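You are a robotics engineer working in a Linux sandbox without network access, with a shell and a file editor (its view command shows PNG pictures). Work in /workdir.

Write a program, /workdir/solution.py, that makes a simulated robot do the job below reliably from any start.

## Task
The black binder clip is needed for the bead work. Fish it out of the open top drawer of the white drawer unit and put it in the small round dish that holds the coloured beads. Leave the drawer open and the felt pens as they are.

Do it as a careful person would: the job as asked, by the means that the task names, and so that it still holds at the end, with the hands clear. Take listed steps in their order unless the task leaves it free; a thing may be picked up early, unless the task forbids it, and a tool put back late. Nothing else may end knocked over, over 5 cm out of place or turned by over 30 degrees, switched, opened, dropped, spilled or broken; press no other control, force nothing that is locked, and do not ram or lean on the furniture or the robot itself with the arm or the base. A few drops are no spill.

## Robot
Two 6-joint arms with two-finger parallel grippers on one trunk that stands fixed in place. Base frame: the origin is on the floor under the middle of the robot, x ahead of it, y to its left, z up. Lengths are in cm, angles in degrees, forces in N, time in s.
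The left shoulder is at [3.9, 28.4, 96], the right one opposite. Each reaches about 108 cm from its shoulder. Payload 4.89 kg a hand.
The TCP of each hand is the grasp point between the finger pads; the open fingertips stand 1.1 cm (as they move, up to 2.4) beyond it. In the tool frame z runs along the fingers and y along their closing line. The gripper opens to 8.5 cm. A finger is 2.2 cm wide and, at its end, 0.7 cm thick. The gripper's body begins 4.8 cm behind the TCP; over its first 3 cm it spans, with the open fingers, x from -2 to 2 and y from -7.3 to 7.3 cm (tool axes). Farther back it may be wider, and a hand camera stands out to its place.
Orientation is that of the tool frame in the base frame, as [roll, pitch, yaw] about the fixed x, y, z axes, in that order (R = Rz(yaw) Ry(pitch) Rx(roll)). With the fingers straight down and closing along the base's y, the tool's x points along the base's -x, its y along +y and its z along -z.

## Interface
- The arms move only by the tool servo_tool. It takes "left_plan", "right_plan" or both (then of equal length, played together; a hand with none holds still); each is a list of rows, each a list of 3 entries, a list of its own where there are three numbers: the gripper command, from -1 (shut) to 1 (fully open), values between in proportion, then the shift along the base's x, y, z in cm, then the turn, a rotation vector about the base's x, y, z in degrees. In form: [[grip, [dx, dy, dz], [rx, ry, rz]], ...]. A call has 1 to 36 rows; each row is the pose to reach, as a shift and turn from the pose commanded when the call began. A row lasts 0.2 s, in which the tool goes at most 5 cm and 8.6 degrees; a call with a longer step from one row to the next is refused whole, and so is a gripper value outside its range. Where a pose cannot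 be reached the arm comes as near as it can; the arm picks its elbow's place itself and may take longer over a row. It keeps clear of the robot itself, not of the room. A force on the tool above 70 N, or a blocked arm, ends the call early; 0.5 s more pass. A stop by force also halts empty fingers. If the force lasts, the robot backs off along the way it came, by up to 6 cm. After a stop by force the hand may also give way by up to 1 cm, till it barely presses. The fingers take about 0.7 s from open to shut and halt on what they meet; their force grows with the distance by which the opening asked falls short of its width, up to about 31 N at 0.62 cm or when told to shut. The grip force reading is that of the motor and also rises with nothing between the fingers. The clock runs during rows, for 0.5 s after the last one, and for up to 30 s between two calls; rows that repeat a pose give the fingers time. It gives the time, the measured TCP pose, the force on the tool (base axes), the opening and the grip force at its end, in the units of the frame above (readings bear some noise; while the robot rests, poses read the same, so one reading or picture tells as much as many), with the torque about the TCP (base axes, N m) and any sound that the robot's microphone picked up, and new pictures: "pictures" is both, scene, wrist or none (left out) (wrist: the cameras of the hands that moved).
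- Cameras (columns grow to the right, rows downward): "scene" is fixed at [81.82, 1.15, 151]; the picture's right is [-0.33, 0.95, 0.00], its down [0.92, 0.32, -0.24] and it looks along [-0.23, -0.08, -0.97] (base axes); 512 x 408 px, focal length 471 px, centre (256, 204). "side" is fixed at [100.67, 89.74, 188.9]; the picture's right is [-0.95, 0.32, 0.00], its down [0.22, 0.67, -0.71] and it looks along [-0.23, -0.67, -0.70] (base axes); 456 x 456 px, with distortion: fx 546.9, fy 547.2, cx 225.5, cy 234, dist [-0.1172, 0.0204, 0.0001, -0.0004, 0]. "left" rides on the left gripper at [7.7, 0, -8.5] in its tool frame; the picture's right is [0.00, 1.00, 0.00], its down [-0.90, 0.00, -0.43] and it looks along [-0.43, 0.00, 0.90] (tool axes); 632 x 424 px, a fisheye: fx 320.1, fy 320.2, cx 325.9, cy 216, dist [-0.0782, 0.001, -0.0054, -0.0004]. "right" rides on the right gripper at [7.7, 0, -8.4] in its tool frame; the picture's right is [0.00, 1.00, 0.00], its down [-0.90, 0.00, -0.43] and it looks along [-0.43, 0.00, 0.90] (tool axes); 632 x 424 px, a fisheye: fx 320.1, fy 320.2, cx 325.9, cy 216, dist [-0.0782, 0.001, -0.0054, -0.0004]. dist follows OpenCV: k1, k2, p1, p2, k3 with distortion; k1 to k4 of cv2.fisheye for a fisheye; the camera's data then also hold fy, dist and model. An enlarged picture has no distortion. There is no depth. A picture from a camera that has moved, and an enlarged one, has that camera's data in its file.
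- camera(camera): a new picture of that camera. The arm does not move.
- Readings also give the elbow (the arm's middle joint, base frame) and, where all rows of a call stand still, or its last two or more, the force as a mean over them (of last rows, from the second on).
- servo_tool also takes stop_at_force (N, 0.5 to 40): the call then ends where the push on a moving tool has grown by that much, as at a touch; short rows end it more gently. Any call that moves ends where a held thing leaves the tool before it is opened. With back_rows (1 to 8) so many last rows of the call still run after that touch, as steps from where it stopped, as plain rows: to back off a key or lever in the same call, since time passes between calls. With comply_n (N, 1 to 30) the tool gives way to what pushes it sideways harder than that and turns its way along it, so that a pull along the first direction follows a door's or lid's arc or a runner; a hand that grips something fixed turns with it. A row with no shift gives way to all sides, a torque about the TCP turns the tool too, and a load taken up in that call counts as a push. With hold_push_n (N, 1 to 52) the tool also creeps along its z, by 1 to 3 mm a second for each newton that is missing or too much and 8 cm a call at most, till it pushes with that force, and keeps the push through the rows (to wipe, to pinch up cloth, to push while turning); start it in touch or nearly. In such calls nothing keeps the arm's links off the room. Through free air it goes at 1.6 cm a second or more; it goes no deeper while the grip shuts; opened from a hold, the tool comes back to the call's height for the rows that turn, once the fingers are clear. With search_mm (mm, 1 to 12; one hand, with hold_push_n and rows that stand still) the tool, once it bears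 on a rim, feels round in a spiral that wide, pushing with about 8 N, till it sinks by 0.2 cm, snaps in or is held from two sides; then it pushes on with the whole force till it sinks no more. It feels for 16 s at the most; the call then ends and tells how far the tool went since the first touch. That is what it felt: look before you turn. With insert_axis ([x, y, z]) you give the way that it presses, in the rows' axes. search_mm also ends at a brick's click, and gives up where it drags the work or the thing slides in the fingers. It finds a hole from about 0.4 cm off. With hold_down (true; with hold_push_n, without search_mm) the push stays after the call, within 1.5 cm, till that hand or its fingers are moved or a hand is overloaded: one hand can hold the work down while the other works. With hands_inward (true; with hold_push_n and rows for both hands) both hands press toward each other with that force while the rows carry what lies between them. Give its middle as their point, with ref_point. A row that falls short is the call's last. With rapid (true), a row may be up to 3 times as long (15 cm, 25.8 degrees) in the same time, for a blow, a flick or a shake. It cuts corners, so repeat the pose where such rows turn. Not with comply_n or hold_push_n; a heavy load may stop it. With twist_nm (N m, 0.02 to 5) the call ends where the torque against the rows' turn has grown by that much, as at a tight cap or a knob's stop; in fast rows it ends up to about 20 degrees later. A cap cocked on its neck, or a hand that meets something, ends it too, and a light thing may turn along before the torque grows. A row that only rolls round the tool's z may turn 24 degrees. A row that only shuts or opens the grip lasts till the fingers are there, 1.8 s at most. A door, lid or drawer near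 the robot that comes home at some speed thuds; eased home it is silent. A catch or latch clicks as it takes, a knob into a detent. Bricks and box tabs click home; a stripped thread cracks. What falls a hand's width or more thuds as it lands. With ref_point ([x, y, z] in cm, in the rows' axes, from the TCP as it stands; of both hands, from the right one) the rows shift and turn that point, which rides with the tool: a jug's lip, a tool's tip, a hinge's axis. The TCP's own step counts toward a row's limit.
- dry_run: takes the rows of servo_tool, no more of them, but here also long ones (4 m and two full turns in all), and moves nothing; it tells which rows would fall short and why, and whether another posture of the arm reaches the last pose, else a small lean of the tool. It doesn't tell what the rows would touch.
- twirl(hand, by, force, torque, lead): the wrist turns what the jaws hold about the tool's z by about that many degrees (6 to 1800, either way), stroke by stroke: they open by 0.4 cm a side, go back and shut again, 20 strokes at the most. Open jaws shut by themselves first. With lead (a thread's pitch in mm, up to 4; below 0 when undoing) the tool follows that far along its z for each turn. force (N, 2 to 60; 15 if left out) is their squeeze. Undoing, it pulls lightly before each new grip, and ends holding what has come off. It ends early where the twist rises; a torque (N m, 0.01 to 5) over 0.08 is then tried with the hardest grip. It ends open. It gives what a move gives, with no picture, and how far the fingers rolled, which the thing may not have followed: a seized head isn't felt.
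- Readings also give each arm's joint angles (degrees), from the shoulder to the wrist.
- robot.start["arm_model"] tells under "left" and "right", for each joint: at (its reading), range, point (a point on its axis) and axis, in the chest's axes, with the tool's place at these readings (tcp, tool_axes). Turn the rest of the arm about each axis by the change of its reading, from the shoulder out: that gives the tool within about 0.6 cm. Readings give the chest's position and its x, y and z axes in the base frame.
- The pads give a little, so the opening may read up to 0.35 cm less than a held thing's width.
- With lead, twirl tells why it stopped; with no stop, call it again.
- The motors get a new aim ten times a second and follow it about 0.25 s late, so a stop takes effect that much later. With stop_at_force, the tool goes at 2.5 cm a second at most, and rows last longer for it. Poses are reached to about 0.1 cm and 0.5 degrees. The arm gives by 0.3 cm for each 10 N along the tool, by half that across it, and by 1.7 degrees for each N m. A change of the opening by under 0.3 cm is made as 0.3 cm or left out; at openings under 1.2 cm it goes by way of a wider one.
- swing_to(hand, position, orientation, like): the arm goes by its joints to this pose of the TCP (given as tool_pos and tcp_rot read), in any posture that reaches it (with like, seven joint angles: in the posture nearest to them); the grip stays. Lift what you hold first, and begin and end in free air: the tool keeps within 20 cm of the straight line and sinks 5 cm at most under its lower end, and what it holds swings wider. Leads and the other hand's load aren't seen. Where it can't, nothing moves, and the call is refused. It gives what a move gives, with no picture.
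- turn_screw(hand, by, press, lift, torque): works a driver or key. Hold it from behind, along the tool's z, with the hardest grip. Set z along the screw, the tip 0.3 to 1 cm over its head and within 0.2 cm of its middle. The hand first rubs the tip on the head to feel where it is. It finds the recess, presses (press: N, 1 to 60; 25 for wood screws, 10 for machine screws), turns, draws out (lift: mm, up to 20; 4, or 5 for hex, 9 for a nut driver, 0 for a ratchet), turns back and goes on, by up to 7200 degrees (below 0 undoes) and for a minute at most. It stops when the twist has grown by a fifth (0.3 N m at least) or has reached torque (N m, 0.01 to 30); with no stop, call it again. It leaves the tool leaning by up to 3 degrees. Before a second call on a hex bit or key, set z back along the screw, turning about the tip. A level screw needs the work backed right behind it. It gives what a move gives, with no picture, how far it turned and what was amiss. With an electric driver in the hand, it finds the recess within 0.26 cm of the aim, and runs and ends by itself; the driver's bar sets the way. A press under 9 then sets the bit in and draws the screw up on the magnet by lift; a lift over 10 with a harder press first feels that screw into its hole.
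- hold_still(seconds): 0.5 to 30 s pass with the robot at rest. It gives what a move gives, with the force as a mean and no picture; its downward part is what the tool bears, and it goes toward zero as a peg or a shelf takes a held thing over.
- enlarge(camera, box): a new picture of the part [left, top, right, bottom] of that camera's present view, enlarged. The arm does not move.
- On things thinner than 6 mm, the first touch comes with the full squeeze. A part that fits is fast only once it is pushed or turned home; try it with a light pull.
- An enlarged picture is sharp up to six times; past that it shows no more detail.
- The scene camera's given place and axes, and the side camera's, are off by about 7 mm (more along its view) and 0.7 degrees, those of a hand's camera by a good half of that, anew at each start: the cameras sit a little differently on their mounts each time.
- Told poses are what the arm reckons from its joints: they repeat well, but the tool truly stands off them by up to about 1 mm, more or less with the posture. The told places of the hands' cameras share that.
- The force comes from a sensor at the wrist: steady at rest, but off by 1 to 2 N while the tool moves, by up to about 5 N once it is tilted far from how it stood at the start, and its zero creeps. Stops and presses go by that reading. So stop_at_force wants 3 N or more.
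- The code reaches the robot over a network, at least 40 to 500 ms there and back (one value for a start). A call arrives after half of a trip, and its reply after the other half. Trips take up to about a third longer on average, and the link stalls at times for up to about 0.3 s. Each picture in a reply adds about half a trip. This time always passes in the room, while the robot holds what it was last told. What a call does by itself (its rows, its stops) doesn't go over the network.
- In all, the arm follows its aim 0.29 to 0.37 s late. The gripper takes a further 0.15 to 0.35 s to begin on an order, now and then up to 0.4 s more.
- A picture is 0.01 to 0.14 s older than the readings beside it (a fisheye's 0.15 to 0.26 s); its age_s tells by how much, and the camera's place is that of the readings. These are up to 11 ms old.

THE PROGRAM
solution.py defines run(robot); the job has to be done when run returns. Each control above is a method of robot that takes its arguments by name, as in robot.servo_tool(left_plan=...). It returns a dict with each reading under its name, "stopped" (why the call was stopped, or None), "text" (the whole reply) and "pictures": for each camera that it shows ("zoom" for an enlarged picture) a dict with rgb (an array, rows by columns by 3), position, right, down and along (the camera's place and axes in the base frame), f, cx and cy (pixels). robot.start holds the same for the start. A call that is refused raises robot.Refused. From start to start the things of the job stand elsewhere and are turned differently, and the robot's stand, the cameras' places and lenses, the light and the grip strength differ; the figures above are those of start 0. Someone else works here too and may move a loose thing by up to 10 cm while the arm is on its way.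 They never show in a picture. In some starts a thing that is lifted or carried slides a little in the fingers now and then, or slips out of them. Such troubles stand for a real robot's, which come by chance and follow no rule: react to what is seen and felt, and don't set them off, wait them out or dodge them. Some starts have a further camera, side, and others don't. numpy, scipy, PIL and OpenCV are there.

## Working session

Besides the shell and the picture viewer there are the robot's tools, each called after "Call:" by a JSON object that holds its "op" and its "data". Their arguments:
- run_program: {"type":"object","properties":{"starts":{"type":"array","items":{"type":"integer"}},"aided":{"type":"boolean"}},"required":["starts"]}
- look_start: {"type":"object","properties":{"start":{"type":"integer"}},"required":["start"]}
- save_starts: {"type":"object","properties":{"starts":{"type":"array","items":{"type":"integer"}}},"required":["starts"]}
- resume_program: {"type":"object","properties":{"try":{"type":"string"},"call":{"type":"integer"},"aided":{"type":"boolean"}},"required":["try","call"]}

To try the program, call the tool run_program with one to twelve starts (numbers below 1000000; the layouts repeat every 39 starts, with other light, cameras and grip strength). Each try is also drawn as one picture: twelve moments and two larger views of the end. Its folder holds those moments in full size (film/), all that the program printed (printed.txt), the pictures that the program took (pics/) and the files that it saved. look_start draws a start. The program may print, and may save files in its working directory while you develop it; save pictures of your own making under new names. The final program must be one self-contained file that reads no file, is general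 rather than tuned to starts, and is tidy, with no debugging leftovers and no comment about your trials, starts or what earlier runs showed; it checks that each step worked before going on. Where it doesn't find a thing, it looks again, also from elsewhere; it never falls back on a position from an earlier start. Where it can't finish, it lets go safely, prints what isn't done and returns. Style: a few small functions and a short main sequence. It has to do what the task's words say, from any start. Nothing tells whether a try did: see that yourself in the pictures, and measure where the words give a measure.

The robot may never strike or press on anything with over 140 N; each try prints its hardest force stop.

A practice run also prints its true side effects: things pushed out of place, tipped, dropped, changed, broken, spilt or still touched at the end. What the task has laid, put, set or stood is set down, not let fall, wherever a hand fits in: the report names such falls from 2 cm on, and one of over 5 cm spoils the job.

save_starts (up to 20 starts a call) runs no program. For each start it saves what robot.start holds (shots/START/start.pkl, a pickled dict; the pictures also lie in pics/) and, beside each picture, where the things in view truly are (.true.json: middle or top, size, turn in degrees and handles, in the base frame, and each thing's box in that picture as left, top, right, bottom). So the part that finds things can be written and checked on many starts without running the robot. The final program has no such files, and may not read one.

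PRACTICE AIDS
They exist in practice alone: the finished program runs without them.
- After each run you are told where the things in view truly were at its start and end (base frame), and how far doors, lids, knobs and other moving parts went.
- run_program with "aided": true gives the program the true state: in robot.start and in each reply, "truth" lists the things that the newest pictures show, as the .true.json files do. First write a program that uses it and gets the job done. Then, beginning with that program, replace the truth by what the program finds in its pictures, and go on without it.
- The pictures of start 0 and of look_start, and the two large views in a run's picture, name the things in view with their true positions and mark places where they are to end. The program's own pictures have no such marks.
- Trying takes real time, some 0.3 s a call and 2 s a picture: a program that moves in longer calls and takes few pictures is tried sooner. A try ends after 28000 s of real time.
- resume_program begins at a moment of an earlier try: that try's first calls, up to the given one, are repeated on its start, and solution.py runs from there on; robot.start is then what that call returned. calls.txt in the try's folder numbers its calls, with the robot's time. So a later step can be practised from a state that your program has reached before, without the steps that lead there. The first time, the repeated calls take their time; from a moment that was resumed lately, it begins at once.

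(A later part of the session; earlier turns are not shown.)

View /workdir/m.png

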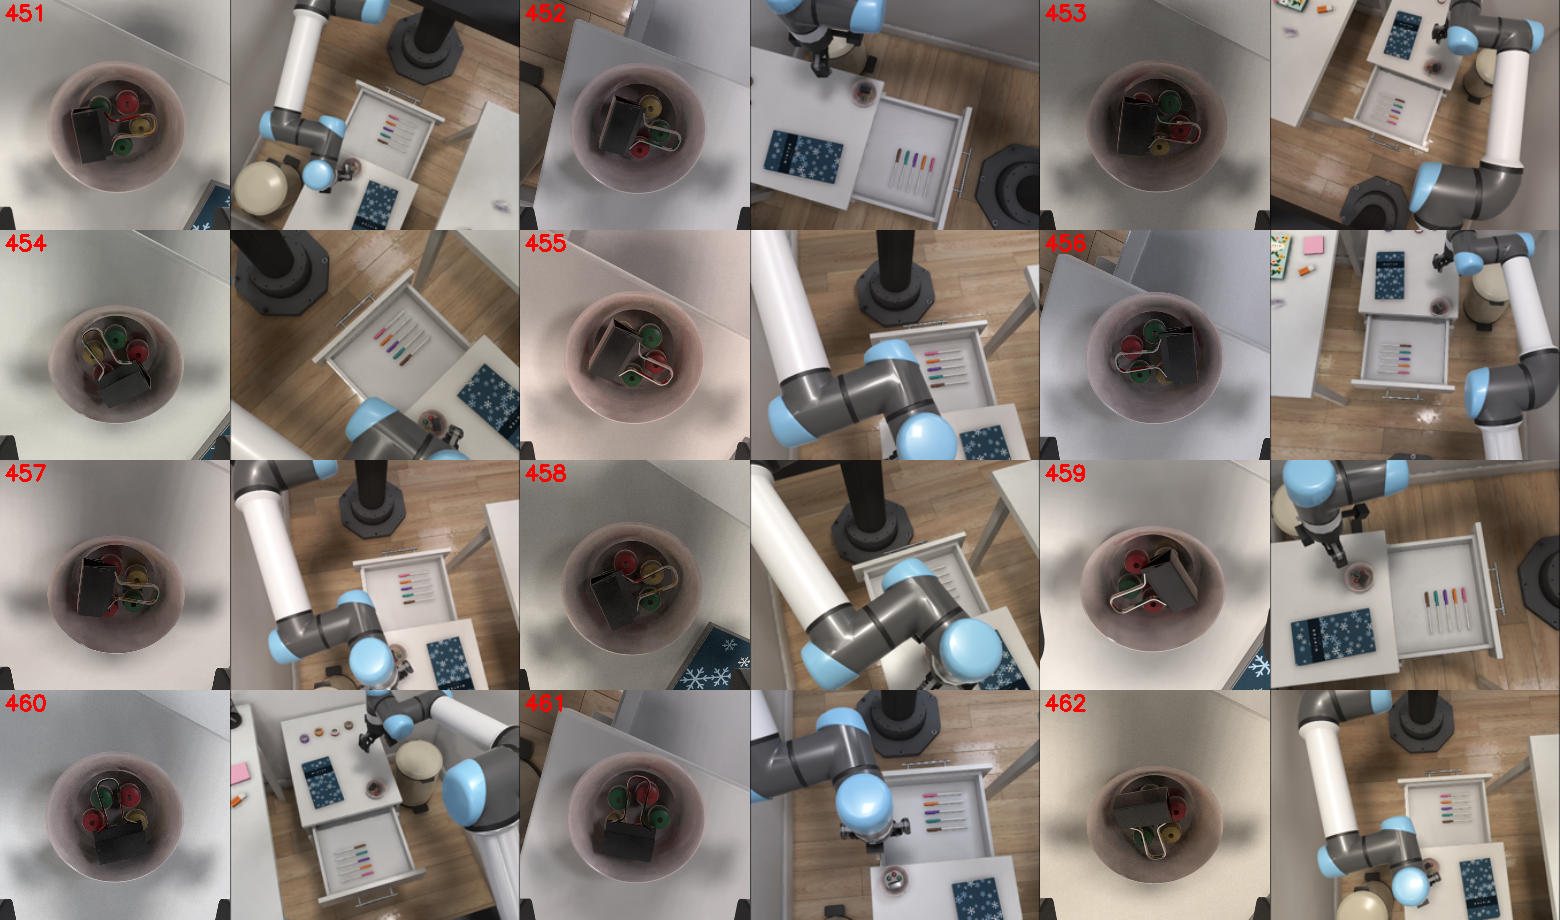

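Call:
{"op": "run_program", "data": {"starts": [463,464,465,466,467,468,469,470,471,472,474,475]}}

```text
start 463: the program ran to its end; ended at 105 s after 74 calls; force stops 0; side effects: none; picture: runs/039_start463/film.png
truly, at the start (base frame, cm): binder clip middle [71.2, -8.0, 49.9], turned 117.0 degrees; bead dish top [88.4, 0.3, 60.4], turned 93.0 degrees; eraser middle [90.0, 44.0, 75.6], turned -60.0 degrees; pink felt pen middle [57.8, 10.3, 49.5], turned -168.0 degrees; orange felt pen middle [60.8, 10.3, 49.5], turned -168.0 degrees
truly, at the end (base frame, cm): binder clip middle [88.3, 0.3, 62.3], turned 103.0 degrees; bead dish top [88.4, 0.3, 60.4], turned 93.0 degrees; wooden bead middle [89.4, -0.9, 61.0], turned 92.0 degrees; bead dish middle [88.4, 0.3, 61.6], turned 93.0 degrees; wooden bead middle [87.5, -1.0, 61.0], turned 93.0 degrees; wooden bead middle [89.9, 0.8, 61.0], turned 93.0 degrees; wooden bead middle [86.9, 0.7, 61.0], turned 93.0 degrees; wooden bead middle [88.3, 1.8, 61.0], turned 93.0 degrees; cover of the winter sticker book middle [98.0, 14.0, 61.0], turned to -0.0 degrees (shut 0.0, open 183.0); winter sticker book middle [98.0, 14.0, 60.5], turned -86.0 degrees; white washi tape middle [122.0, 3.0, 60.7], turned -50.0 degrees; brown washi tape middle [124.0, -4.0, 60.7], turned -31.0 degrees; top drawer unit drawer middle [70.8, 5.0, 50.3], slid to 30.0 (shut 0.0, open 45.5); brown felt pen cap middle [69.9, 5.5, 49.5], turned -170.0 degrees; orange washi tape middle [124.0, 10.0, 60.7], turned -43.0 degrees; teal felt pen cap middle [66.9, 5.5, 49.5], turned -170.0 degrees
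truly, parts that move: top drawer unit drawer slides from 0 (shut) to 455 (open) mm: 300 at the start, 300 to 300 on the way, 300 at the end; cover of the winter sticker book turns from 0 (shut) to 183 (open) degrees: -0 at the start, -0 to -0 on the way, -0 at the end
Setback: stopped in row 5 (right hand): the held thing left the tool; the commanded pose is now the measured one.

start 464: the program ran to its end; ended at 84 s after 54 calls; force stops 0; side effects: none; picture: runs/039_start464/film.png
truly, at the start (base frame, cm): binder clip middle [69.1, -6.1, 49.9], turned -153.0 degrees; bead dish top [89.2, -2.3, 60.4], turned 111.0 degrees; eraser middle [90.0, 44.0, 75.6], turned -60.0 degrees; teal felt pen middle [66.8, 10.3, 49.5], turned -168.0 degrees; brown felt pen middle [69.8, 10.3, 49.5], turned -168.0 degrees; purple felt pen middle [63.8, 10.3, 49.5], turned -168.0 degrees; orange felt pen middle [60.8, 10.3, 49.5], turned -168.0 degrees; pink felt pen middle [57.8, 10.3, 49.5], turned -168.0 degrees; sticky notes middle [101.0, 43.0, 75.5], turned -82.0 degrees; top drawer unit drawer middle [70.8, 5.0, 50.3], slid to 30.0 (shut 0.0, open 45.5); cover of the winter sticker book middle [98.0, 14.0, 61.0], turned to -0.0 degrees (shut 0.0, open 183.0); teal felt pen cap middle [66.9, 5.5, 49.5], turned -170.0 degrees; brown felt pen cap middle [69.9, 5.5, 49.5], turned -170.0 degrees; winter sticker book middle [98.0, 14.0, 60.5], turned -86.0 degrees; purple felt pen cap middle [63.9, 5.5, 49.5], turned -170.0 degrees; wooden bead middle [88.6, -0.9, 61.0], turned 111.0 degrees
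truly, at the end (base frame, cm): binder clip middle [89.3, -2.9, 62.3], turned -165.0 degrees; bead dish top [89.2, -2.5, 60.4], turned 112.0 degrees; wooden bead middle [90.5, -3.4, 61.0], turned 111.0 degrees; wooden bead middle [88.8, -4.0, 61.0], turned 112.0 degrees; bead dish middle [89.2, -2.5, 61.6], turned 112.0 degrees; wooden bead middle [90.4, -1.5, 61.0], turned 112.0 degrees; wooden bead middle [87.7, -2.6, 61.0], turned 112.0 degrees; wooden bead middle [88.7, -1.0, 61.0], turned 112.0 degrees; cover of the winter sticker book middle [98.0, 14.0, 61.0], turned to -0.0 degrees (shut 0.0, open 183.0); winter sticker book middle [98.0, 14.0, 60.5], turned -86.0 degrees; white washi tape middle [122.0, 3.0, 60.7], turned -50.0 degrees; brown washi tape middle [124.0, -4.0, 60.7], turned -31.0 degrees; top drawer unit drawer middle [70.8, 5.0, 50.3], slid to 30.0 (shut 0.0, open 45.5); brown felt pen cap middle [69.9, 5.5, 49.5], turned -170.0 degrees; orange washi tape middle [124.0, 10.0, 60.7], turned -43.0 degrees; teal felt pen cap middle [66.9, 5.5, 49.5], turned -170.0 degrees
truly, parts that move: top drawer unit drawer slides from 0 (shut) to 455 (open) mm: 300 at the start, 300 to 300 on the way, 300 at the end; cover of the winter sticker book turns from 0 (shut) to 183 (open) degrees: -0 at the start, -0 to -0 on the way, -0 at the end

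start 465: the program ran to its end; ended at 94 s after 56 calls; force stops 0; side effects: none; picture: runs/039_start465/film.png
truly, at the start (base frame, cm): binder clip middle [66.0, -1.5, 49.9], turned 24.0 degrees; bead dish top [95.5, -12.6, 60.4], turned -170.0 degrees; eraser middle [90.0, 44.0, 75.6], turned -60.0 degrees; sticky notes middle [101.0, 43.0, 75.5], turned -82.0 degrees
truly, at the end (base frame, cm): binder clip middle [95.0, -12.5, 62.3], turned 68.0 degrees; bead dish top [95.5, -12.6, 60.4], turned -170.0 degrees; wooden bead middle [96.9, -13.3, 61.0], turned -170.0 degrees; wooden bead middle [95.3, -14.2, 61.0], turned -170.0 degrees; bead dish middle [95.5, -12.6, 61.6], turned -170.0 degrees; wooden bead middle [96.6, -11.5, 61.0], turned -170.0 degrees; wooden bead middle [94.0, -12.9, 61.0], turned -170.0 degrees; wooden bead middle [94.8, -11.2, 61.0], turned -170.0 degrees; brown washi tape middle [124.0, -4.0, 60.7], turned -31.0 degrees; white washi tape middle [122.0, 3.0, 60.7], turned -50.0 degrees; cover of the winter sticker book middle [98.0, 14.0, 61.0], turned to -0.0 degrees (shut 0.0, open 183.0); winter sticker book middle [98.0, 14.0, 60.5], turned -86.0 degrees; orange washi tape middle [124.0, 10.0, 60.7], turned -43.0 degrees; scrap of backing paper middle [76.0, 72.0, 75.1], its own corners [[74.4, 74.5, 75.2], [73.1, 72.7, 75.2], [77.6, 69.5, 75.3], [78.9, 71.3, 75.3]], 100% lying open; scrap of backing paper middle [73.5, 76.5, 75.1], its own corners [[71.5, 78.1, 75.2], [72.4, 74.2, 75.2], [75.5, 74.9, 75.1], [74.7, 78.8, 75.1]], 100% lying open
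truly, parts that move: top drawer unit drawer slides from 0 (shut) to 455 (open) mm: 300 at the start, 300 to 300 on the way, 300 at the end; cover of the winter sticker book turns from 0 (shut) to 183 (open) degrees: -0 at the start, -0 to -0 on the way, -0 at the end; middle drawer unit drawer slides from 0 (shut) to 455 (open) mm: 0 at the start, 0 to 0 on the way, 0 at the end; pedal bin lid turns from 0 (shut) to 94 (open) degrees: -0 at the start, -0 to -0 on the way, -0 at the end

start 466: the program ran to its end; ended at 84 s after 54 calls; force stops 0; side effects: none; picture: runs/039_start466/film.png
truly, at the start (base frame, cm): binder clip middle [60.4, -6.9, 49.9], turned -163.0 degrees; bead dish top [86.2, -11.1, 60.4], turned -121.0 degrees; orange felt pen middle [60.8, 10.3, 49.5], turned -168.0 degrees; pink felt pen middle [57.8, 10.3, 49.5], turned -168.0 degrees; purple felt pen middle [63.8, 10.3, 49.5], turned -168.0 degrees; teal felt pen middle [66.8, 10.3, 49.5], turned -168.0 degrees; brown felt pen middle [69.8, 10.3, 49.5], turned -168.0 degrees; orange felt pen cap middle [60.9, 5.5, 49.5], turned -170.0 degrees; pink felt pen cap middle [57.9, 5.5, 49.5], turned -170.0 degrees; purple felt pen cap middle [63.9, 5.5, 49.5], turned -170.0 degrees; eraser middle [90.0, 44.0, 75.6], turned -60.0 degrees; teal felt pen cap middle [66.9, 5.5, 49.5], turned -170.0 degrees; top drawer unit drawer middle [70.8, 5.0, 50.3], slid to 30.0 (shut 0.0, open 45.5); brown felt pen cap middle [69.9, 5.5, 49.5], turned -170.0 degrees; wooden bead middle [85.4, -12.4, 61.0], turned -121.0 degrees; wooden bead middle [84.7, -10.8, 61.0], turned -121.0 degrees
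truly, at the end (base frame, cm): binder clip middle [86.1, -11.6, 62.3], turned -170.0 degrees; bead dish top [86.2, -11.1, 60.4], turned -121.0 degrees; wooden bead middle [87.2, -12.3, 61.0], turned -121.0 degrees; bead dish middle [86.2, -11.1, 61.6], turned -121.0 degrees; wooden bead middle [87.6, -10.5, 61.0], turned -121.0 degrees; wooden bead middle [85.4, -12.4, 61.0], turned -121.0 degrees; wooden bead middle [86.1, -9.5, 61.0], turned -121.0 degrees; wooden bead middle [84.7, -10.8, 61.0], turned -121.0 degrees; cover of the winter sticker book middle [98.0, 14.0, 61.0], turned to -0.0 degrees (shut 0.0, open 183.0); winter sticker book middle [98.0, 14.0, 60.5], turned -86.0 degrees; brown washi tape middle [124.0, -4.0, 60.7], turned -31.0 degrees; white washi tape middle [122.0, 3.0, 60.7], turned -50.0 degrees; top drawer unit drawer middle [70.8, 5.0, 50.3], slid to 30.0 (shut 0.0, open 45.5); brown felt pen cap middle [69.9, 5.5, 49.5], turned -170.0 degrees; teal felt pen cap middle [66.9, 5.5, 49.5], turned -170.0 degrees; scrap of backing paper middle [76.0, 72.0, 75.1], its own corners [[74.4, 74.5, 75.2], [73.1, 72.7, 75.2], [77.6, 69.5, 75.3], [78.9, 71.3, 75.3]], 100% lying open
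truly, parts that move: top drawer unit drawer slides from 0 (shut) to 455 (open) mm: 300 at the start, 300 to 300 on the way, 300 at the end; cover of the winter sticker book turns from 0 (shut) to 183 (open) degrees: -0 at the start, -0 to -0 on the way, -0 at the end

start 467: the program ran to its end; ended at 82 s after 56 calls; force stops 0; side effects: none; picture: runs/039_start467/film.png
truly, at the start (base frame, cm): binder clip middle [65.1, -10.8, 49.9], turned -102.0 degrees; bead dish top [90.0, -12.9, 60.4], turned -19.0 degrees; orange felt pen middle [60.8, 5.3, 49.5], turned -168.0 degrees; purple felt pen middle [63.8, 5.3, 49.5], turned -168.0 degrees; pink felt pen middle [57.8, 5.3, 49.5], turned -168.0 degrees; teal felt pen middle [66.8, 5.3, 49.5], turned -168.0 degrees; brown felt pen middle [69.8, 5.3, 49.5], turned -168.0 degrees; eraser middle [90.0, 39.0, 75.6], turned -60.0 degrees; orange felt pen cap middle [60.9, 0.5, 49.5], turned -170.0 degrees; purple felt pen cap middle [63.9, 0.5, 49.5], turned -170.0 degrees; pink felt pen cap middle [57.9, 0.5, 49.5], turned -170.0 degrees; top drawer unit drawer middle [70.8, 0.0, 50.3], slid to 30.0 (shut 0.0, open 45.5); teal felt pen cap middle [66.9, 0.5, 49.5], turned -170.0 degrees; brown felt pen cap middle [69.9, 0.5, 49.5], turned -170.0 degrees; cover of the winter sticker book middle [98.0, 9.0, 61.0], turned to -0.0 degrees (shut 0.0, open 183.0); winter sticker book middle [98.0, 9.0, 60.5], turned -86.0 degrees
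truly, at the end (base frame, cm): binder clip middle [90.1, -12.9, 62.3], turned -104.0 degrees; bead dish top [90.2, -12.9, 60.4], turned -20.0 degrees; wooden bead middle [91.6, -13.4, 61.0], turned -20.0 degrees; wooden bead middle [90.1, -14.5, 61.0], turned -20.0 degrees; bead dish middle [90.2, -12.9, 61.6], turned -20.0 degrees; wooden bead middle [91.1, -11.7, 61.0], turned -20.0 degrees; wooden bead middle [88.7, -13.3, 61.0], turned -20.0 degrees; wooden bead middle [89.3, -11.6, 61.0], turned -20.0 degrees; cover of the winter sticker book middle [98.0, 9.0, 61.0], turned to -0.0 degrees (shut 0.0, open 183.0); winter sticker book middle [98.0, 9.0, 60.5], turned -86.0 degrees; brown washi tape middle [124.0, -9.0, 60.7], turned -31.0 degrees; white washi tape middle [122.0, -2.0, 60.7], turned -50.0 degrees; orange washi tape middle [124.0, 5.0, 60.7], turned -43.0 degrees; top drawer unit drawer middle [70.8, 0.0, 50.3], slid to 30.0 (shut 0.0, open 45.5); scrap of backing paper middle [76.0, 67.0, 75.1], its own corners [[74.4, 69.5, 75.2], [73.1, 67.7, 75.2], [77.6, 64.5, 75.3], [78.9, 66.3, 75.3]], 100% lying open; brown felt pen cap middle [69.9, 0.5, 49.5], turned -170.0 degrees
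truly, parts that move: top drawer unit drawer slides from 0 (shut) to 455 (open) mm: 300 at the start, 300 to 300 on the way, 300 at the end; cover of the winter sticker book turns from 0 (shut) to 183 (open) degrees: -0 at the start, -0 to -0 on the way, -0 at the end; middle drawer unit drawer slides from 0 (shut) to 455 (open) mm: 0 at the start, 0 to 0 on the way, 0 at the end

start 468: the program ran to its end; ended at 111 s after 75 calls; force stops 0; side effects: none; picture: runs/039_start468/film.png
truly, at the start (base frame, cm): binder clip middle [65.2, -8.3, 49.9], turned 129.0 degrees; bead dish top [90.9, -9.4, 60.4], turned -84.0 degrees; orange felt pen middle [60.8, 10.3, 49.5], turned -168.0 degrees; purple felt pen middle [63.8, 10.3, 49.5], turned -168.0 degrees; pink felt pen middle [57.8, 10.3, 49.5], turned -168.0 degrees; teal felt pen middle [66.8, 10.3, 49.5], turned -168.0 degrees; eraser middle [90.0, 44.0, 75.6], turned -60.0 degrees; brown felt pen middle [69.8, 10.3, 49.5], turned -168.0 degrees; orange felt pen cap middle [60.9, 5.5, 49.5], turned -170.0 degrees; purple felt pen cap middle [63.9, 5.5, 49.5], turned -170.0 degrees; pink felt pen cap middle [57.9, 5.5, 49.5], turned -170.0 degrees; top drawer unit drawer middle [70.8, 5.0, 50.3], slid to 30.0 (shut 0.0, open 45.5); teal felt pen cap middle [66.9, 5.5, 49.5], turned -170.0 degrees; brown felt pen cap middle [69.9, 5.5, 49.5], turned -170.0 degrees
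truly, at the end (base frame, cm): binder clip middle [91.2, -9.5, 62.3], turned -158.0 degrees; bead dish top [90.9, -9.4, 60.4], turned -84.0 degrees; wooden bead middle [92.4, -9.7, 61.0], turned -84.0 degrees; wooden bead middle [91.1, -11.0, 61.0], turned -84.0 degrees; bead dish middle [90.9, -9.4, 61.6], turned -84.0 degrees; wooden bead middle [91.7, -8.1, 61.0], turned -84.0 degrees; wooden bead middle [89.5, -10.0, 61.0], turned -84.0 degrees; wooden bead middle [89.9, -8.2, 61.0], turned -84.0 degrees; cover of the winter sticker book middle [98.0, 14.0, 61.0], turned to -0.0 degrees (shut 0.0, open 183.0); winter sticker book middle [98.0, 14.0, 60.5], turned -86.0 degrees; brown washi tape middle [124.0, -4.0, 60.7], turned -31.0 degrees; white washi tape middle [122.0, 3.0, 60.7], turned -50.0 degrees; orange washi tape middle [124.0, 10.0, 60.7], turned -43.0 degrees; purple washi tape middle [122.0, 17.0, 60.7], turned -87.0 degrees; scrap of backing paper middle [76.0, 72.0, 75.1], its own corners [[74.4, 74.5, 75.2], [73.1, 72.7, 75.2], [77.6, 69.5, 75.3], [78.9, 71.3, 75.3]], 100% lying open; top drawer unit drawer middle [70.8, 5.0, 50.3], slid to 30.0 (shut 0.0, open 45.5)
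truly, parts that move: top drawer unit drawer slides from 0 (shut) to 455 (open) mm: 300 at the start, 300 to 300 on the way, 300 at the end; cover of the winter sticker book turns from 0 (shut) to 183 (open) degrees: -0 at the start, -0 to -0 on the way, -0 at the end
Setback: stopped in row 4 (right hand): the held thing left the tool; the commanded pose is now the measured one.

start 469: the program ran to its end; ended at 160 s after 114 calls; force stops 0; side effects: none; picture: runs/039_start469/film.png
truly, at the start (base frame, cm): binder clip middle [76.2, 3.0, 49.9], turned 165.0 degrees; bead dish top [100.5, -12.6, 60.4], turned -3.0 degrees; eraser middle [90.0, 44.0, 75.6], turned -60.0 degrees; pink felt pen middle [57.8, 10.3, 49.5], turned -168.0 degrees; orange felt pen middle [60.8, 10.3, 49.5], turned -168.0 degrees; purple felt pen middle [63.8, 10.3, 49.5], turned -168.0 degrees; teal felt pen middle [66.8, 10.3, 49.5], turned -168.0 degrees; brown felt pen middle [69.8, 10.3, 49.5], turned -168.0 degrees; pink felt pen cap middle [57.9, 5.5, 49.5], turned -170.0 degrees; orange felt pen cap middle [60.9, 5.5, 49.5], turned -170.0 degrees; purple felt pen cap middle [63.9, 5.5, 49.5], turned -170.0 degrees; wooden bead middle [99.2, -13.5, 61.0], turned -3.0 degrees
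truly, at the end (base frame, cm): binder clip middle [100.5, -12.7, 62.3], turned 26.0 degrees; bead dish top [100.5, -12.6, 60.4], turned -3.0 degrees; wooden bead middle [100.9, -14.1, 61.0], turned -3.0 degrees; bead dish middle [100.5, -12.6, 61.6], turned -3.0 degrees; wooden bead middle [99.2, -13.5, 61.0], turned -3.0 degrees; wooden bead middle [102.0, -12.7, 61.0], turned -3.0 degrees; wooden bead middle [99.3, -11.6, 61.0], turned -3.0 degrees; wooden bead middle [101.1, -11.2, 61.0], turned -3.0 degrees; brown washi tape middle [124.0, -4.0, 60.7], turned -31.0 degrees; white washi tape middle [122.0, 3.0, 60.7], turned -50.0 degrees; cover of the winter sticker book middle [98.0, 14.0, 61.0], turned to -0.0 degrees (shut 0.0, open 183.0); winter sticker book middle [98.0, 14.0, 60.5], turned -86.0 degrees; orange washi tape middle [124.0, 10.0, 60.7], turned -43.0 degrees; scrap of backing paper middle [76.0, 72.0, 75.1], its own corners [[74.4, 74.5, 75.2], [73.1, 72.7, 75.2], [77.6, 69.5, 75.3], [78.9, 71.3, 75.3]], 100% lying open
truly, parts that move: top drawer unit drawer slides from 0 (shut) to 455 (open) mm: 300 at the start, 300 to 300 on the way, 300 at the end; cover of the winter sticker book turns from 0 (shut) to 183 (open) degrees: -0 at the start, -0 to -0 on the way, -0 at the end; middle drawer unit drawer slides from 0 (shut) to 455 (open) mm: 0 at the start, 0 to 0 on the way, 0 at the end; pedal bin lid turns from 0 (shut) to 94 (open) degrees: -0 at the start, -0 to -0 on the way, -0 at the end
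Setback: stopped in row 5 (right hand): the held thing left the tool; the commanded pose is now the measured one.
Setback: the fingers did not get hold of the clip.
Setback: stopped in row 8 (right hand): the held thing left the tool; the commanded pose is now the measured one.

start 470: the program ran to its end; ended at 97 s after 74 calls; force stops 0; side effects: none; picture: runs/039_start470/film.png
truly, at the start (base frame, cm): binder clip middle [65.5, -3.7, 49.9], turned 87.0 degrees; bead dish top [87.0, -7.7, 60.4], turned -166.0 degrees; eraser middle [90.0, 44.0, 75.6], turned -60.0 degrees; wooden bead middle [86.9, -9.3, 61.0], turned -166.0 degrees; wooden bead middle [85.5, -8.1, 61.0], turned -166.0 degrees; bead dish middle [87.0, -7.7, 61.6], turned -166.0 degrees; wooden bead middle [88.4, -8.3, 61.0], turned -166.0 degrees; wooden bead middle [86.2, -6.4, 61.0], turned -166.0 degrees; wooden bead middle [88.0, -6.5, 61.0], turned -166.0 degrees; sticky notes middle [101.0, 43.0, 75.5], turned -82.0 degrees; cover of the winter sticker book middle [98.0, 14.0, 61.0], turned to -0.0 degrees (shut 0.0, open 183.0); brown felt pen middle [69.8, 10.3, 49.5], turned -168.0 degrees; teal felt pen middle [66.8, 10.3, 49.5], turned -168.0 degrees; winter sticker book middle [98.0, 14.0, 60.5], turned -86.0 degrees; purple felt pen middle [63.8, 10.3, 49.5], turned -168.0 degrees; orange felt pen middle [60.8, 10.3, 49.5], turned -168.0 degrees
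truly, at the end (base frame, cm): binder clip middle [86.9, -7.8, 62.3], turned 81.0 degrees; bead dish top [87.0, -7.7, 60.4], turned -166.0 degrees; wooden bead middle [88.5, -8.3, 61.0], turned -166.0 degrees; wooden bead middle [86.9, -9.3, 61.0], turned -166.0 degrees; bead dish middle [87.0, -7.7, 61.6], turned -166.0 degrees; wooden bead middle [88.0, -6.5, 61.0], turned -166.0 degrees; wooden bead middle [85.6, -8.1, 61.0], turned -167.0 degrees; wooden bead middle [86.2, -6.4, 61.0], turned -166.0 degrees; cover of the winter sticker book middle [98.0, 14.0, 61.0], turned to -0.0 degrees (shut 0.0, open 183.0); winter sticker book middle [98.0, 14.0, 60.5], turned -86.0 degrees; brown washi tape middle [124.0, -4.0, 60.7], turned -31.0 degrees; white washi tape middle [122.0, 3.0, 60.7], turned -50.0 degrees; top drawer unit drawer middle [70.8, 5.0, 50.3], slid to 30.0 (shut 0.0, open 45.5); brown felt pen cap middle [69.9, 5.5, 49.5], turned -170.0 degrees; teal felt pen cap middle [66.9, 5.5, 49.5], turned -170.0 degrees; orange washi tape middle [124.0, 10.0, 60.7], turned -43.0 degrees
truly, parts that move: cover of the winter sticker book turns from 0 (shut) to 183 (open) degrees: -0 at the start, -0 to -0 on the way, -0 at the end; top drawer unit drawer slides from 0 (shut) to 455 (open) mm: 300 at the start, 300 to 300 on the way, 300 at the end
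Setback: the fingers did not get hold of the clip.

start 471: the program ran to its end; ended at 133 s after 87 calls; force stops 0; side effects: none; picture: runs/039_start471/film.png
truly, at the start (base frame, cm): binder clip middle [45.7, -58.1, 49.9], turned 82.0 degrees; bead dish top [68.9, -84.6, 60.4], turned 40.0 degrees; top drawer unit drawer middle [50.1, -43.0, 50.3], slid to 30.0 (shut 0.0, open 45.5); brown felt pen cap middle [49.8, -42.0, 49.5], turned 145.0 degrees; cover of the winter sticker book middle [75.7, -55.8, 61.0], turned to -0.0 degrees (shut 0.0, open 183.0); teal felt pen cap middle [47.7, -39.9, 49.5], turned 145.0 degrees; winter sticker book middle [75.7, -55.8, 60.5], turned -131.0 degrees; purple felt pen cap middle [45.5, -37.8, 49.5], turned 145.0 degrees; brown felt pen middle [53.1, -38.6, 49.5], turned 147.0 degrees; orange felt pen cap middle [43.4, -35.6, 49.5], turned 145.0 degrees; teal felt pen middle [51.0, -36.4, 49.5], turned 147.0 degrees; purple felt pen middle [48.9, -34.3, 49.5], turned 147.0 degrees; pink felt pen cap middle [41.3, -33.5, 49.5], turned 145.0 degrees; orange felt pen middle [46.7, -32.2, 49.5], turned 147.0 degrees; pink felt pen middle [44.6, -30.1, 49.5], turned 147.0 degrees; eraser middle [91.2, -29.0, 75.6], turned -105.0 degrees
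truly, at the end (base frame, cm): binder clip middle [68.4, -84.6, 62.3], turned 85.0 degrees; bead dish top [68.9, -84.6, 60.4], turned 40.0 degrees; eraser middle [91.2, -29.0, 75.6], turned -105.0 degrees; cover of the winter sticker book middle [75.7, -55.8, 61.0], turned to -0.0 degrees (shut 0.0, open 183.0); winter sticker book middle [75.7, -55.8, 60.5], turned -131.0 degrees; brown felt pen middle [53.1, -38.5, 49.5], turned 147.0 degrees; teal felt pen middle [51.0, -36.4, 49.5], turned 147.0 degrees; purple felt pen middle [48.8, -34.3, 49.5], turned 147.0 degrees; top drawer unit drawer middle [50.0, -42.9, 50.3], slid to 30.02 (shut 0.0, open 45.5); sticky notes middle [98.3, -37.5, 75.5], turned -127.0 degrees; orange felt pen middle [46.7, -32.2, 49.5], turned 147.0 degrees; brown felt pen cap middle [49.8, -42.0, 49.5], turned 145.0 degrees; teal felt pen cap middle [47.6, -39.9, 49.5], turned 145.0 degrees; pink felt pen middle [44.6, -30.1, 49.5], turned 147.0 degrees; purple felt pen cap middle [45.5, -37.8, 49.5], turned 145.0 degrees; orange felt pen cap middle [43.4, -35.6, 49.5], turned 145.0 degrees
truly, parts that move: top drawer unit drawer slides from 0 (shut) to 455 (open) mm: 300 at the start, 300 to 419.6 on the way, 300.2 at the end; cover of the winter sticker book turns from 0 (shut) to 183 (open) degrees: -0 at the start, -0 to -0 on the way, -0 at the end; middle drawer unit drawer slides from 0 (shut) to 455 (open) mm: 0 at the start, 0 to 0 on the way, 0 at the end; pedal bin lid turns from 0 (shut) to 94 (open) degrees: -0 at the start, -0 to -0 on the way, -0 at the end

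start 472: the program ran to its end; ended at 125 s after 100 calls; force stops 0; side effects: none; picture: runs/039_start472/film.png
truly, at the start (base frame, cm): binder clip middle [56.4, -3.9, 49.9], turned -90.0 degrees; bead dish top [87.2, -10.0, 60.4], turned -124.0 degrees; eraser middle [90.0, 44.0, 75.6], turned -60.0 degrees; orange felt pen middle [60.8, 10.3, 49.5], turned -168.0 degrees; purple felt pen middle [63.8, 10.3, 49.5], turned -168.0 degrees; pink felt pen middle [57.8, 10.3, 49.5], turned -168.0 degrees; teal felt pen middle [66.8, 10.3, 49.5], turned -168.0 degrees; wooden bead middle [86.3, -11.3, 61.0], turned -124.0 degrees; brown felt pen middle [69.8, 10.3, 49.5], turned -168.0 degrees; wooden bead middle [85.7, -9.6, 61.0], turned -124.0 degrees; wooden bead middle [88.1, -11.2, 61.0], turned -124.0 degrees; bead dish middle [87.2, -10.0, 61.6], turned -124.0 degrees; wooden bead middle [87.2, -8.5, 61.0], turned -124.0 degrees; wooden bead middle [88.7, -9.5, 61.0], turned -124.0 degrees; orange felt pen cap middle [60.9, 5.5, 49.5], turned -170.0 degrees; purple felt pen cap middle [63.9, 5.5, 49.5], turned -170.0 degrees
truly, at the end (base frame, cm): binder clip middle [87.5, -9.8, 62.3], turned -48.0 degrees; bead dish top [87.2, -10.0, 60.4], turned -124.0 degrees; wooden bead middle [88.1, -11.2, 61.0], turned -124.0 degrees; bead dish middle [87.2, -10.0, 61.6], turned -124.0 degrees; wooden bead middle [88.7, -9.5, 61.0], turned -124.0 degrees; wooden bead middle [86.3, -11.3, 61.0], turned -124.0 degrees; wooden bead middle [87.2, -8.5, 61.0], turned -124.0 degrees; wooden bead middle [85.7, -9.6, 61.0], turned -124.0 degrees; cover of the winter sticker book middle [98.0, 14.0, 61.0], turned to -0.0 degrees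 (shut 0.0, open 183.0); winter sticker book middle [98.0, 14.0, 60.5], turned -86.0 degrees; brown washi tape middle [124.0, -4.0, 60.7], turned -31.0 degrees; white washi tape middle [122.0, 3.0, 60.7], turned -50.0 degrees; top drawer unit drawer middle [70.8, 5.0, 50.3], slid to 30.0 (shut 0.0, open 45.5); brown felt pen cap middle [69.9, 5.5, 49.5], turned -170.0 degrees; scrap of backing paper middle [76.0, 72.0, 75.1], its own corners [[74.4, 74.5, 75.2], [73.1, 72.7, 75.2], [77.6, 69.5, 75.3], [78.9, 71.3, 75.3]], 100% lying open; teal felt pen cap middle [66.9, 5.5, 49.5], turned -170.0 degrees
truly, parts that move: top drawer unit drawer slides from 0 (shut) to 455 (open) mm: 300 at the start, 300 to 300 on the way, 300 at the end; cover of the winter sticker book turns from 0 (shut) to 183 (open) degrees: -0 at the start, -0 to -0 on the way, -0 at the end
Setback: the fingers did not get hold of the clip.
Setback: stopped in row 7 (right hand): the held thing left the tool; the commanded pose is now the measured one.

start 474: the program ran to its end; ended at 77 s after 54 calls; force stops 0; side effects: none; picture: runs/039_start474/film.png
truly, at the start (base frame, cm): binder clip middle [64.2, -1.6, 49.9], turned 125.0 degrees; bead dish top [84.5, -3.2, 60.4], turned -95.0 degrees; eraser middle [90.0, 44.0, 75.6], turned -60.0 degrees; sticky notes middle [101.0, 43.0, 75.5], turned -82.0 degrees; planner cover middle [95.0, 58.4, 76.6], turned to -0.0 degrees (shut 0.0, open 178.0); disc-bound planner middle [95.0, 59.3, 76.0], turned -90.0 degrees; wooden bead middle [84.4, -4.8, 61.0], turned -95.0 degrees; wooden bead middle [83.0, -3.6, 61.0], turned -95.0 degrees; bead dish middle [84.5, -3.2, 61.6], turned -95.0 degrees
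truly, at the end (base frame, cm): binder clip middle [84.3, -3.5, 62.3], turned 125.0 degrees; bead dish top [84.5, -3.2, 60.4], turned -95.0 degrees; wooden bead middle [85.9, -3.8, 61.0], turned -95.0 degrees; wooden bead middle [84.4, -4.8, 61.0], turned -95.0 degrees; bead dish middle [84.5, -3.2, 61.6], turned -95.0 degrees; wooden bead middle [85.6, -2.0, 61.1], turned -94.0 degrees; wooden bead middle [83.0, -3.6, 61.0], turned -95.0 degrees; wooden bead middle [83.7, -1.9, 61.0], turned -95.0 degrees; cover of the winter sticker book middle [98.0, 14.0, 61.0], turned to -0.0 degrees (shut 0.0, open 183.0); winter sticker book middle [98.0, 14.0, 60.5], turned -86.0 degrees; top drawer unit drawer middle [70.8, 5.0, 50.3], slid to 30.0 (shut 0.0, open 45.5); brown felt pen cap middle [69.9, 5.5, 49.5], turned -170.0 degrees; white washi tape middle [122.0, 3.0, 60.7], turned -50.0 degrees; brown washi tape middle [124.0, -4.0, 60.7], turned -31.0 degrees; teal felt pen cap middle [66.9, 5.5, 49.5], turned -170.0 degrees; brown felt pen middle [69.8, 10.3, 49.5], turned -168.0 degrees
truly, parts that move: planner cover turns from 0 (shut) to 178 (open) degrees: -0 at the start, -0 to -0 on the way, -0 at the end; top drawer unit drawer slides from 0 (shut) to 455 (open) mm: 300 at the start, 300 to 300 on the way, 300 at the end; cover of the winter sticker book turns from 0 (shut) to 183 (open) degrees: -0 at the start, -0 to -0 on the way, -0 at the end

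start 475: the program ran to its end; ended at 84 s after 60 calls; force stops 0; side effects: none; picture: runs/039_start475/film.png
truly, at the start (base frame, cm): binder clip middle [64.9, -5.5, 49.9], turned -49.0 degrees; bead dish top [89.8, -6.1, 60.4], turned 126.0 degrees; eraser middle [95.0, 44.0, 75.6], turned -60.0 degrees; sticky notes middle [106.0, 43.0, 75.5], turned -82.0 degrees; planner cover middle [100.0, 58.4, 76.6], turned to -0.0 degrees (shut 0.0, open 178.0); teal felt pen middle [71.8, 10.3, 49.5], turned -168.0 degrees; purple felt pen middle [68.8, 10.3, 49.5], turned -168.0 degrees; brown felt pen middle [74.8, 10.3, 49.5], turned -168.0 degrees; orange felt pen middle [65.8, 10.3, 49.5], turned -168.0 degrees; disc-bound planner middle [100.0, 59.3, 76.0], turned -90.0 degrees; pink felt pen middle [62.8, 10.3, 49.5], turned -168.0 degrees
truly, at the end (base frame, cm): binder clip middle [89.8, -6.1, 62.3], turned 24.0 degrees; bead dish top [89.8, -6.1, 60.4], turned 125.0 degrees; wooden bead middle [91.3, -6.6, 61.0], turned 125.0 degrees; wooden bead middle [89.8, -7.7, 61.0], turned 126.0 degrees; bead dish middle [89.8, -6.1, 61.6], turned 125.0 degrees; wooden bead middle [90.7, -4.9, 61.0], turned 125.0 degrees; wooden bead middle [88.3, -6.6, 61.0], turned 125.0 degrees; wooden bead middle [88.9, -4.8, 61.0], turned 125.0 degrees; cover of the winter sticker book middle [103.0, 14.0, 61.0], turned to -0.0 degrees (shut 0.0, open 183.0); winter sticker book middle [103.0, 14.0, 60.5], turned -86.0 degrees; brown washi tape middle [129.0, -4.0, 60.7], turned -31.0 degrees; white washi tape middle [127.0, 3.0, 60.7], turned -50.0 degrees; top drawer unit drawer middle [75.8, 5.0, 50.3], slid to 30.0 (shut 0.0, open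 45.5); brown felt pen cap middle [74.9, 5.5, 49.5], turned -170.0 degrees; teal felt pen cap middle [71.9, 5.5, 49.5], turned -170.0 degrees; orange washi tape middle [129.0, 10.0, 60.7], turned -43.0 degrees
truly, parts that move: planner cover turns from 0 (shut) to 178 (open) degrees: -0 at the start, -0 to -0 on the way, -0 at the end; top drawer unit drawer slides from 0 (shut) to 455 (open) mm: 300 at the start, 300 to 300 on the way, 300 at the end; cover of the winter sticker book turns from 0 (shut) to 183 (open) degrees: -0 at the start, -0 to -0 on the way, -0 at the end
```

```bash
cd /workdir; cmp solution.py runs/039_start475/solution.py && echo same; rm -f m.png; python - <<'E'
import glob,cv2,numpy as np
ims=[]
for d in sorted(glob.glob('runs/039_*')):
    z=sorted(glob.glob(d+'/pics/*zoom*.png'))[-3]
    a=cv2.resize(cv2.imread(z),(230,230)); b=cv2.resize(cv2.imread(d+'/film.png')[400:600,994:1246],(290,230))
    cv2.putText(a,d[-3:],(4,20),0,0.7,(0,0,255),2); ims.append(np.hstack([a,b]))
cv2.imwrite('m.png',np.vstack([np.hstack(ims[i:i+3]) for i in range(0,12,3)]))
E
grep -c . runs/03[89]_*/printed.txt | grep -v ':0'; cat runs/03[89]_*/printed.txt | cut -c1-60 | sed 's/row [0-9]/row n/' | sort | uniq -c
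```

```text
same
runs/038_start454/printed.txt:1
runs/038_start457/printed.txt:1
runs/038_start461/printed.txt:1
runs/039_start463/printed.txt:1
runs/039_start468/printed.txt:1
runs/039_start469/printed.txt:3
runs/039_start470/printed.txt:1
runs/039_start472/printed.txt:2
      5 Setback: stopped in row n (right hand): the held thing left 
      1 Setback: the clip is no longer where it was seen.
      5 Setback: the fingers did not get hold of the clip.
```

View /workdir/m.png

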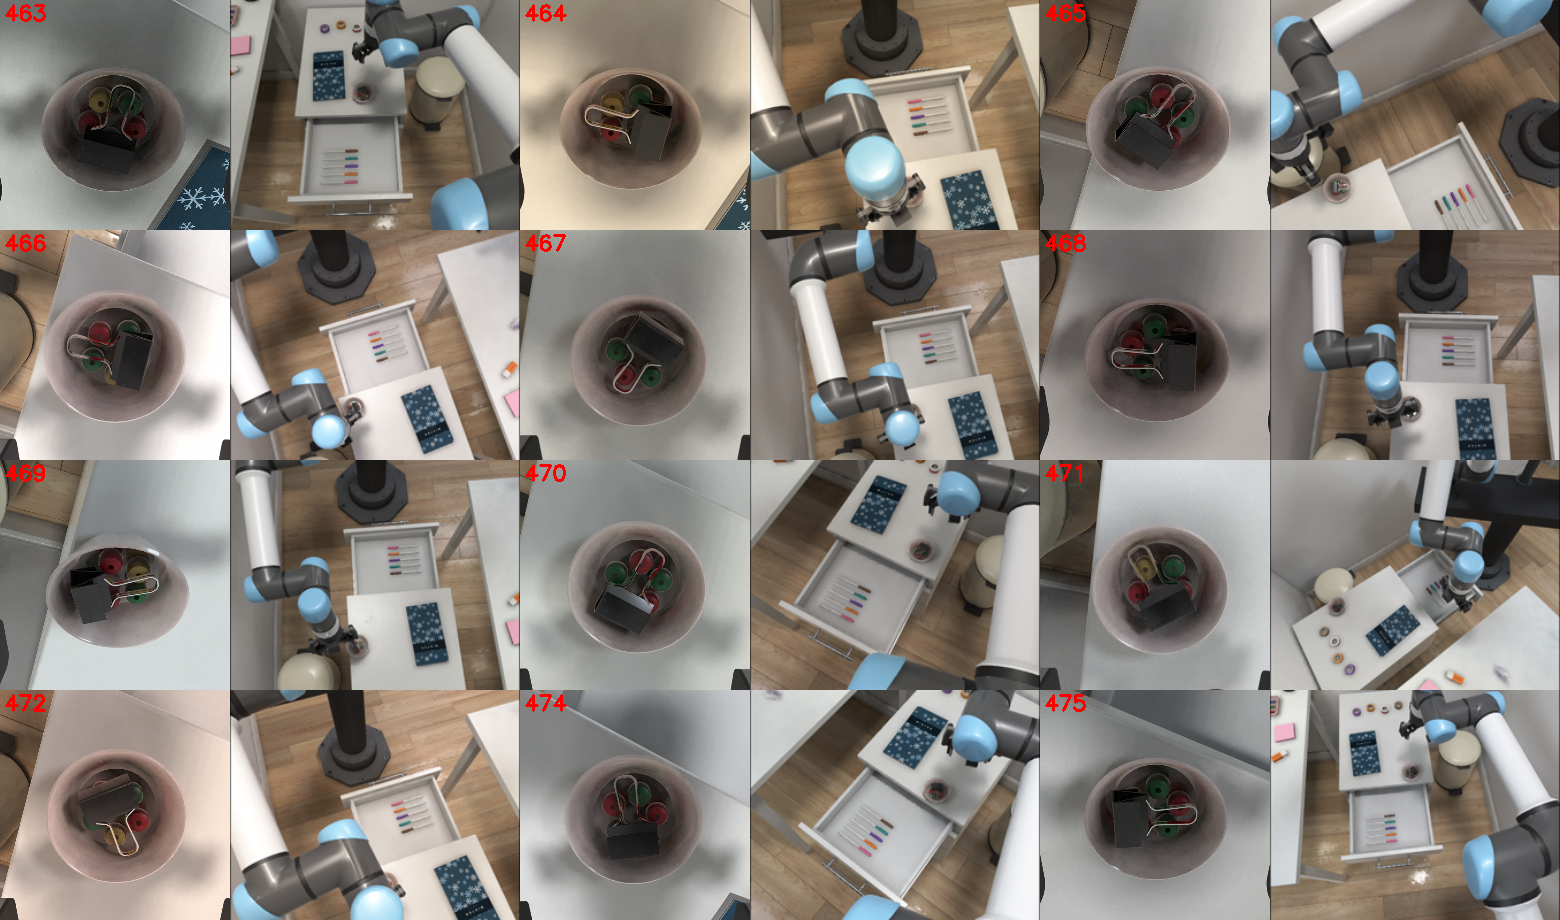

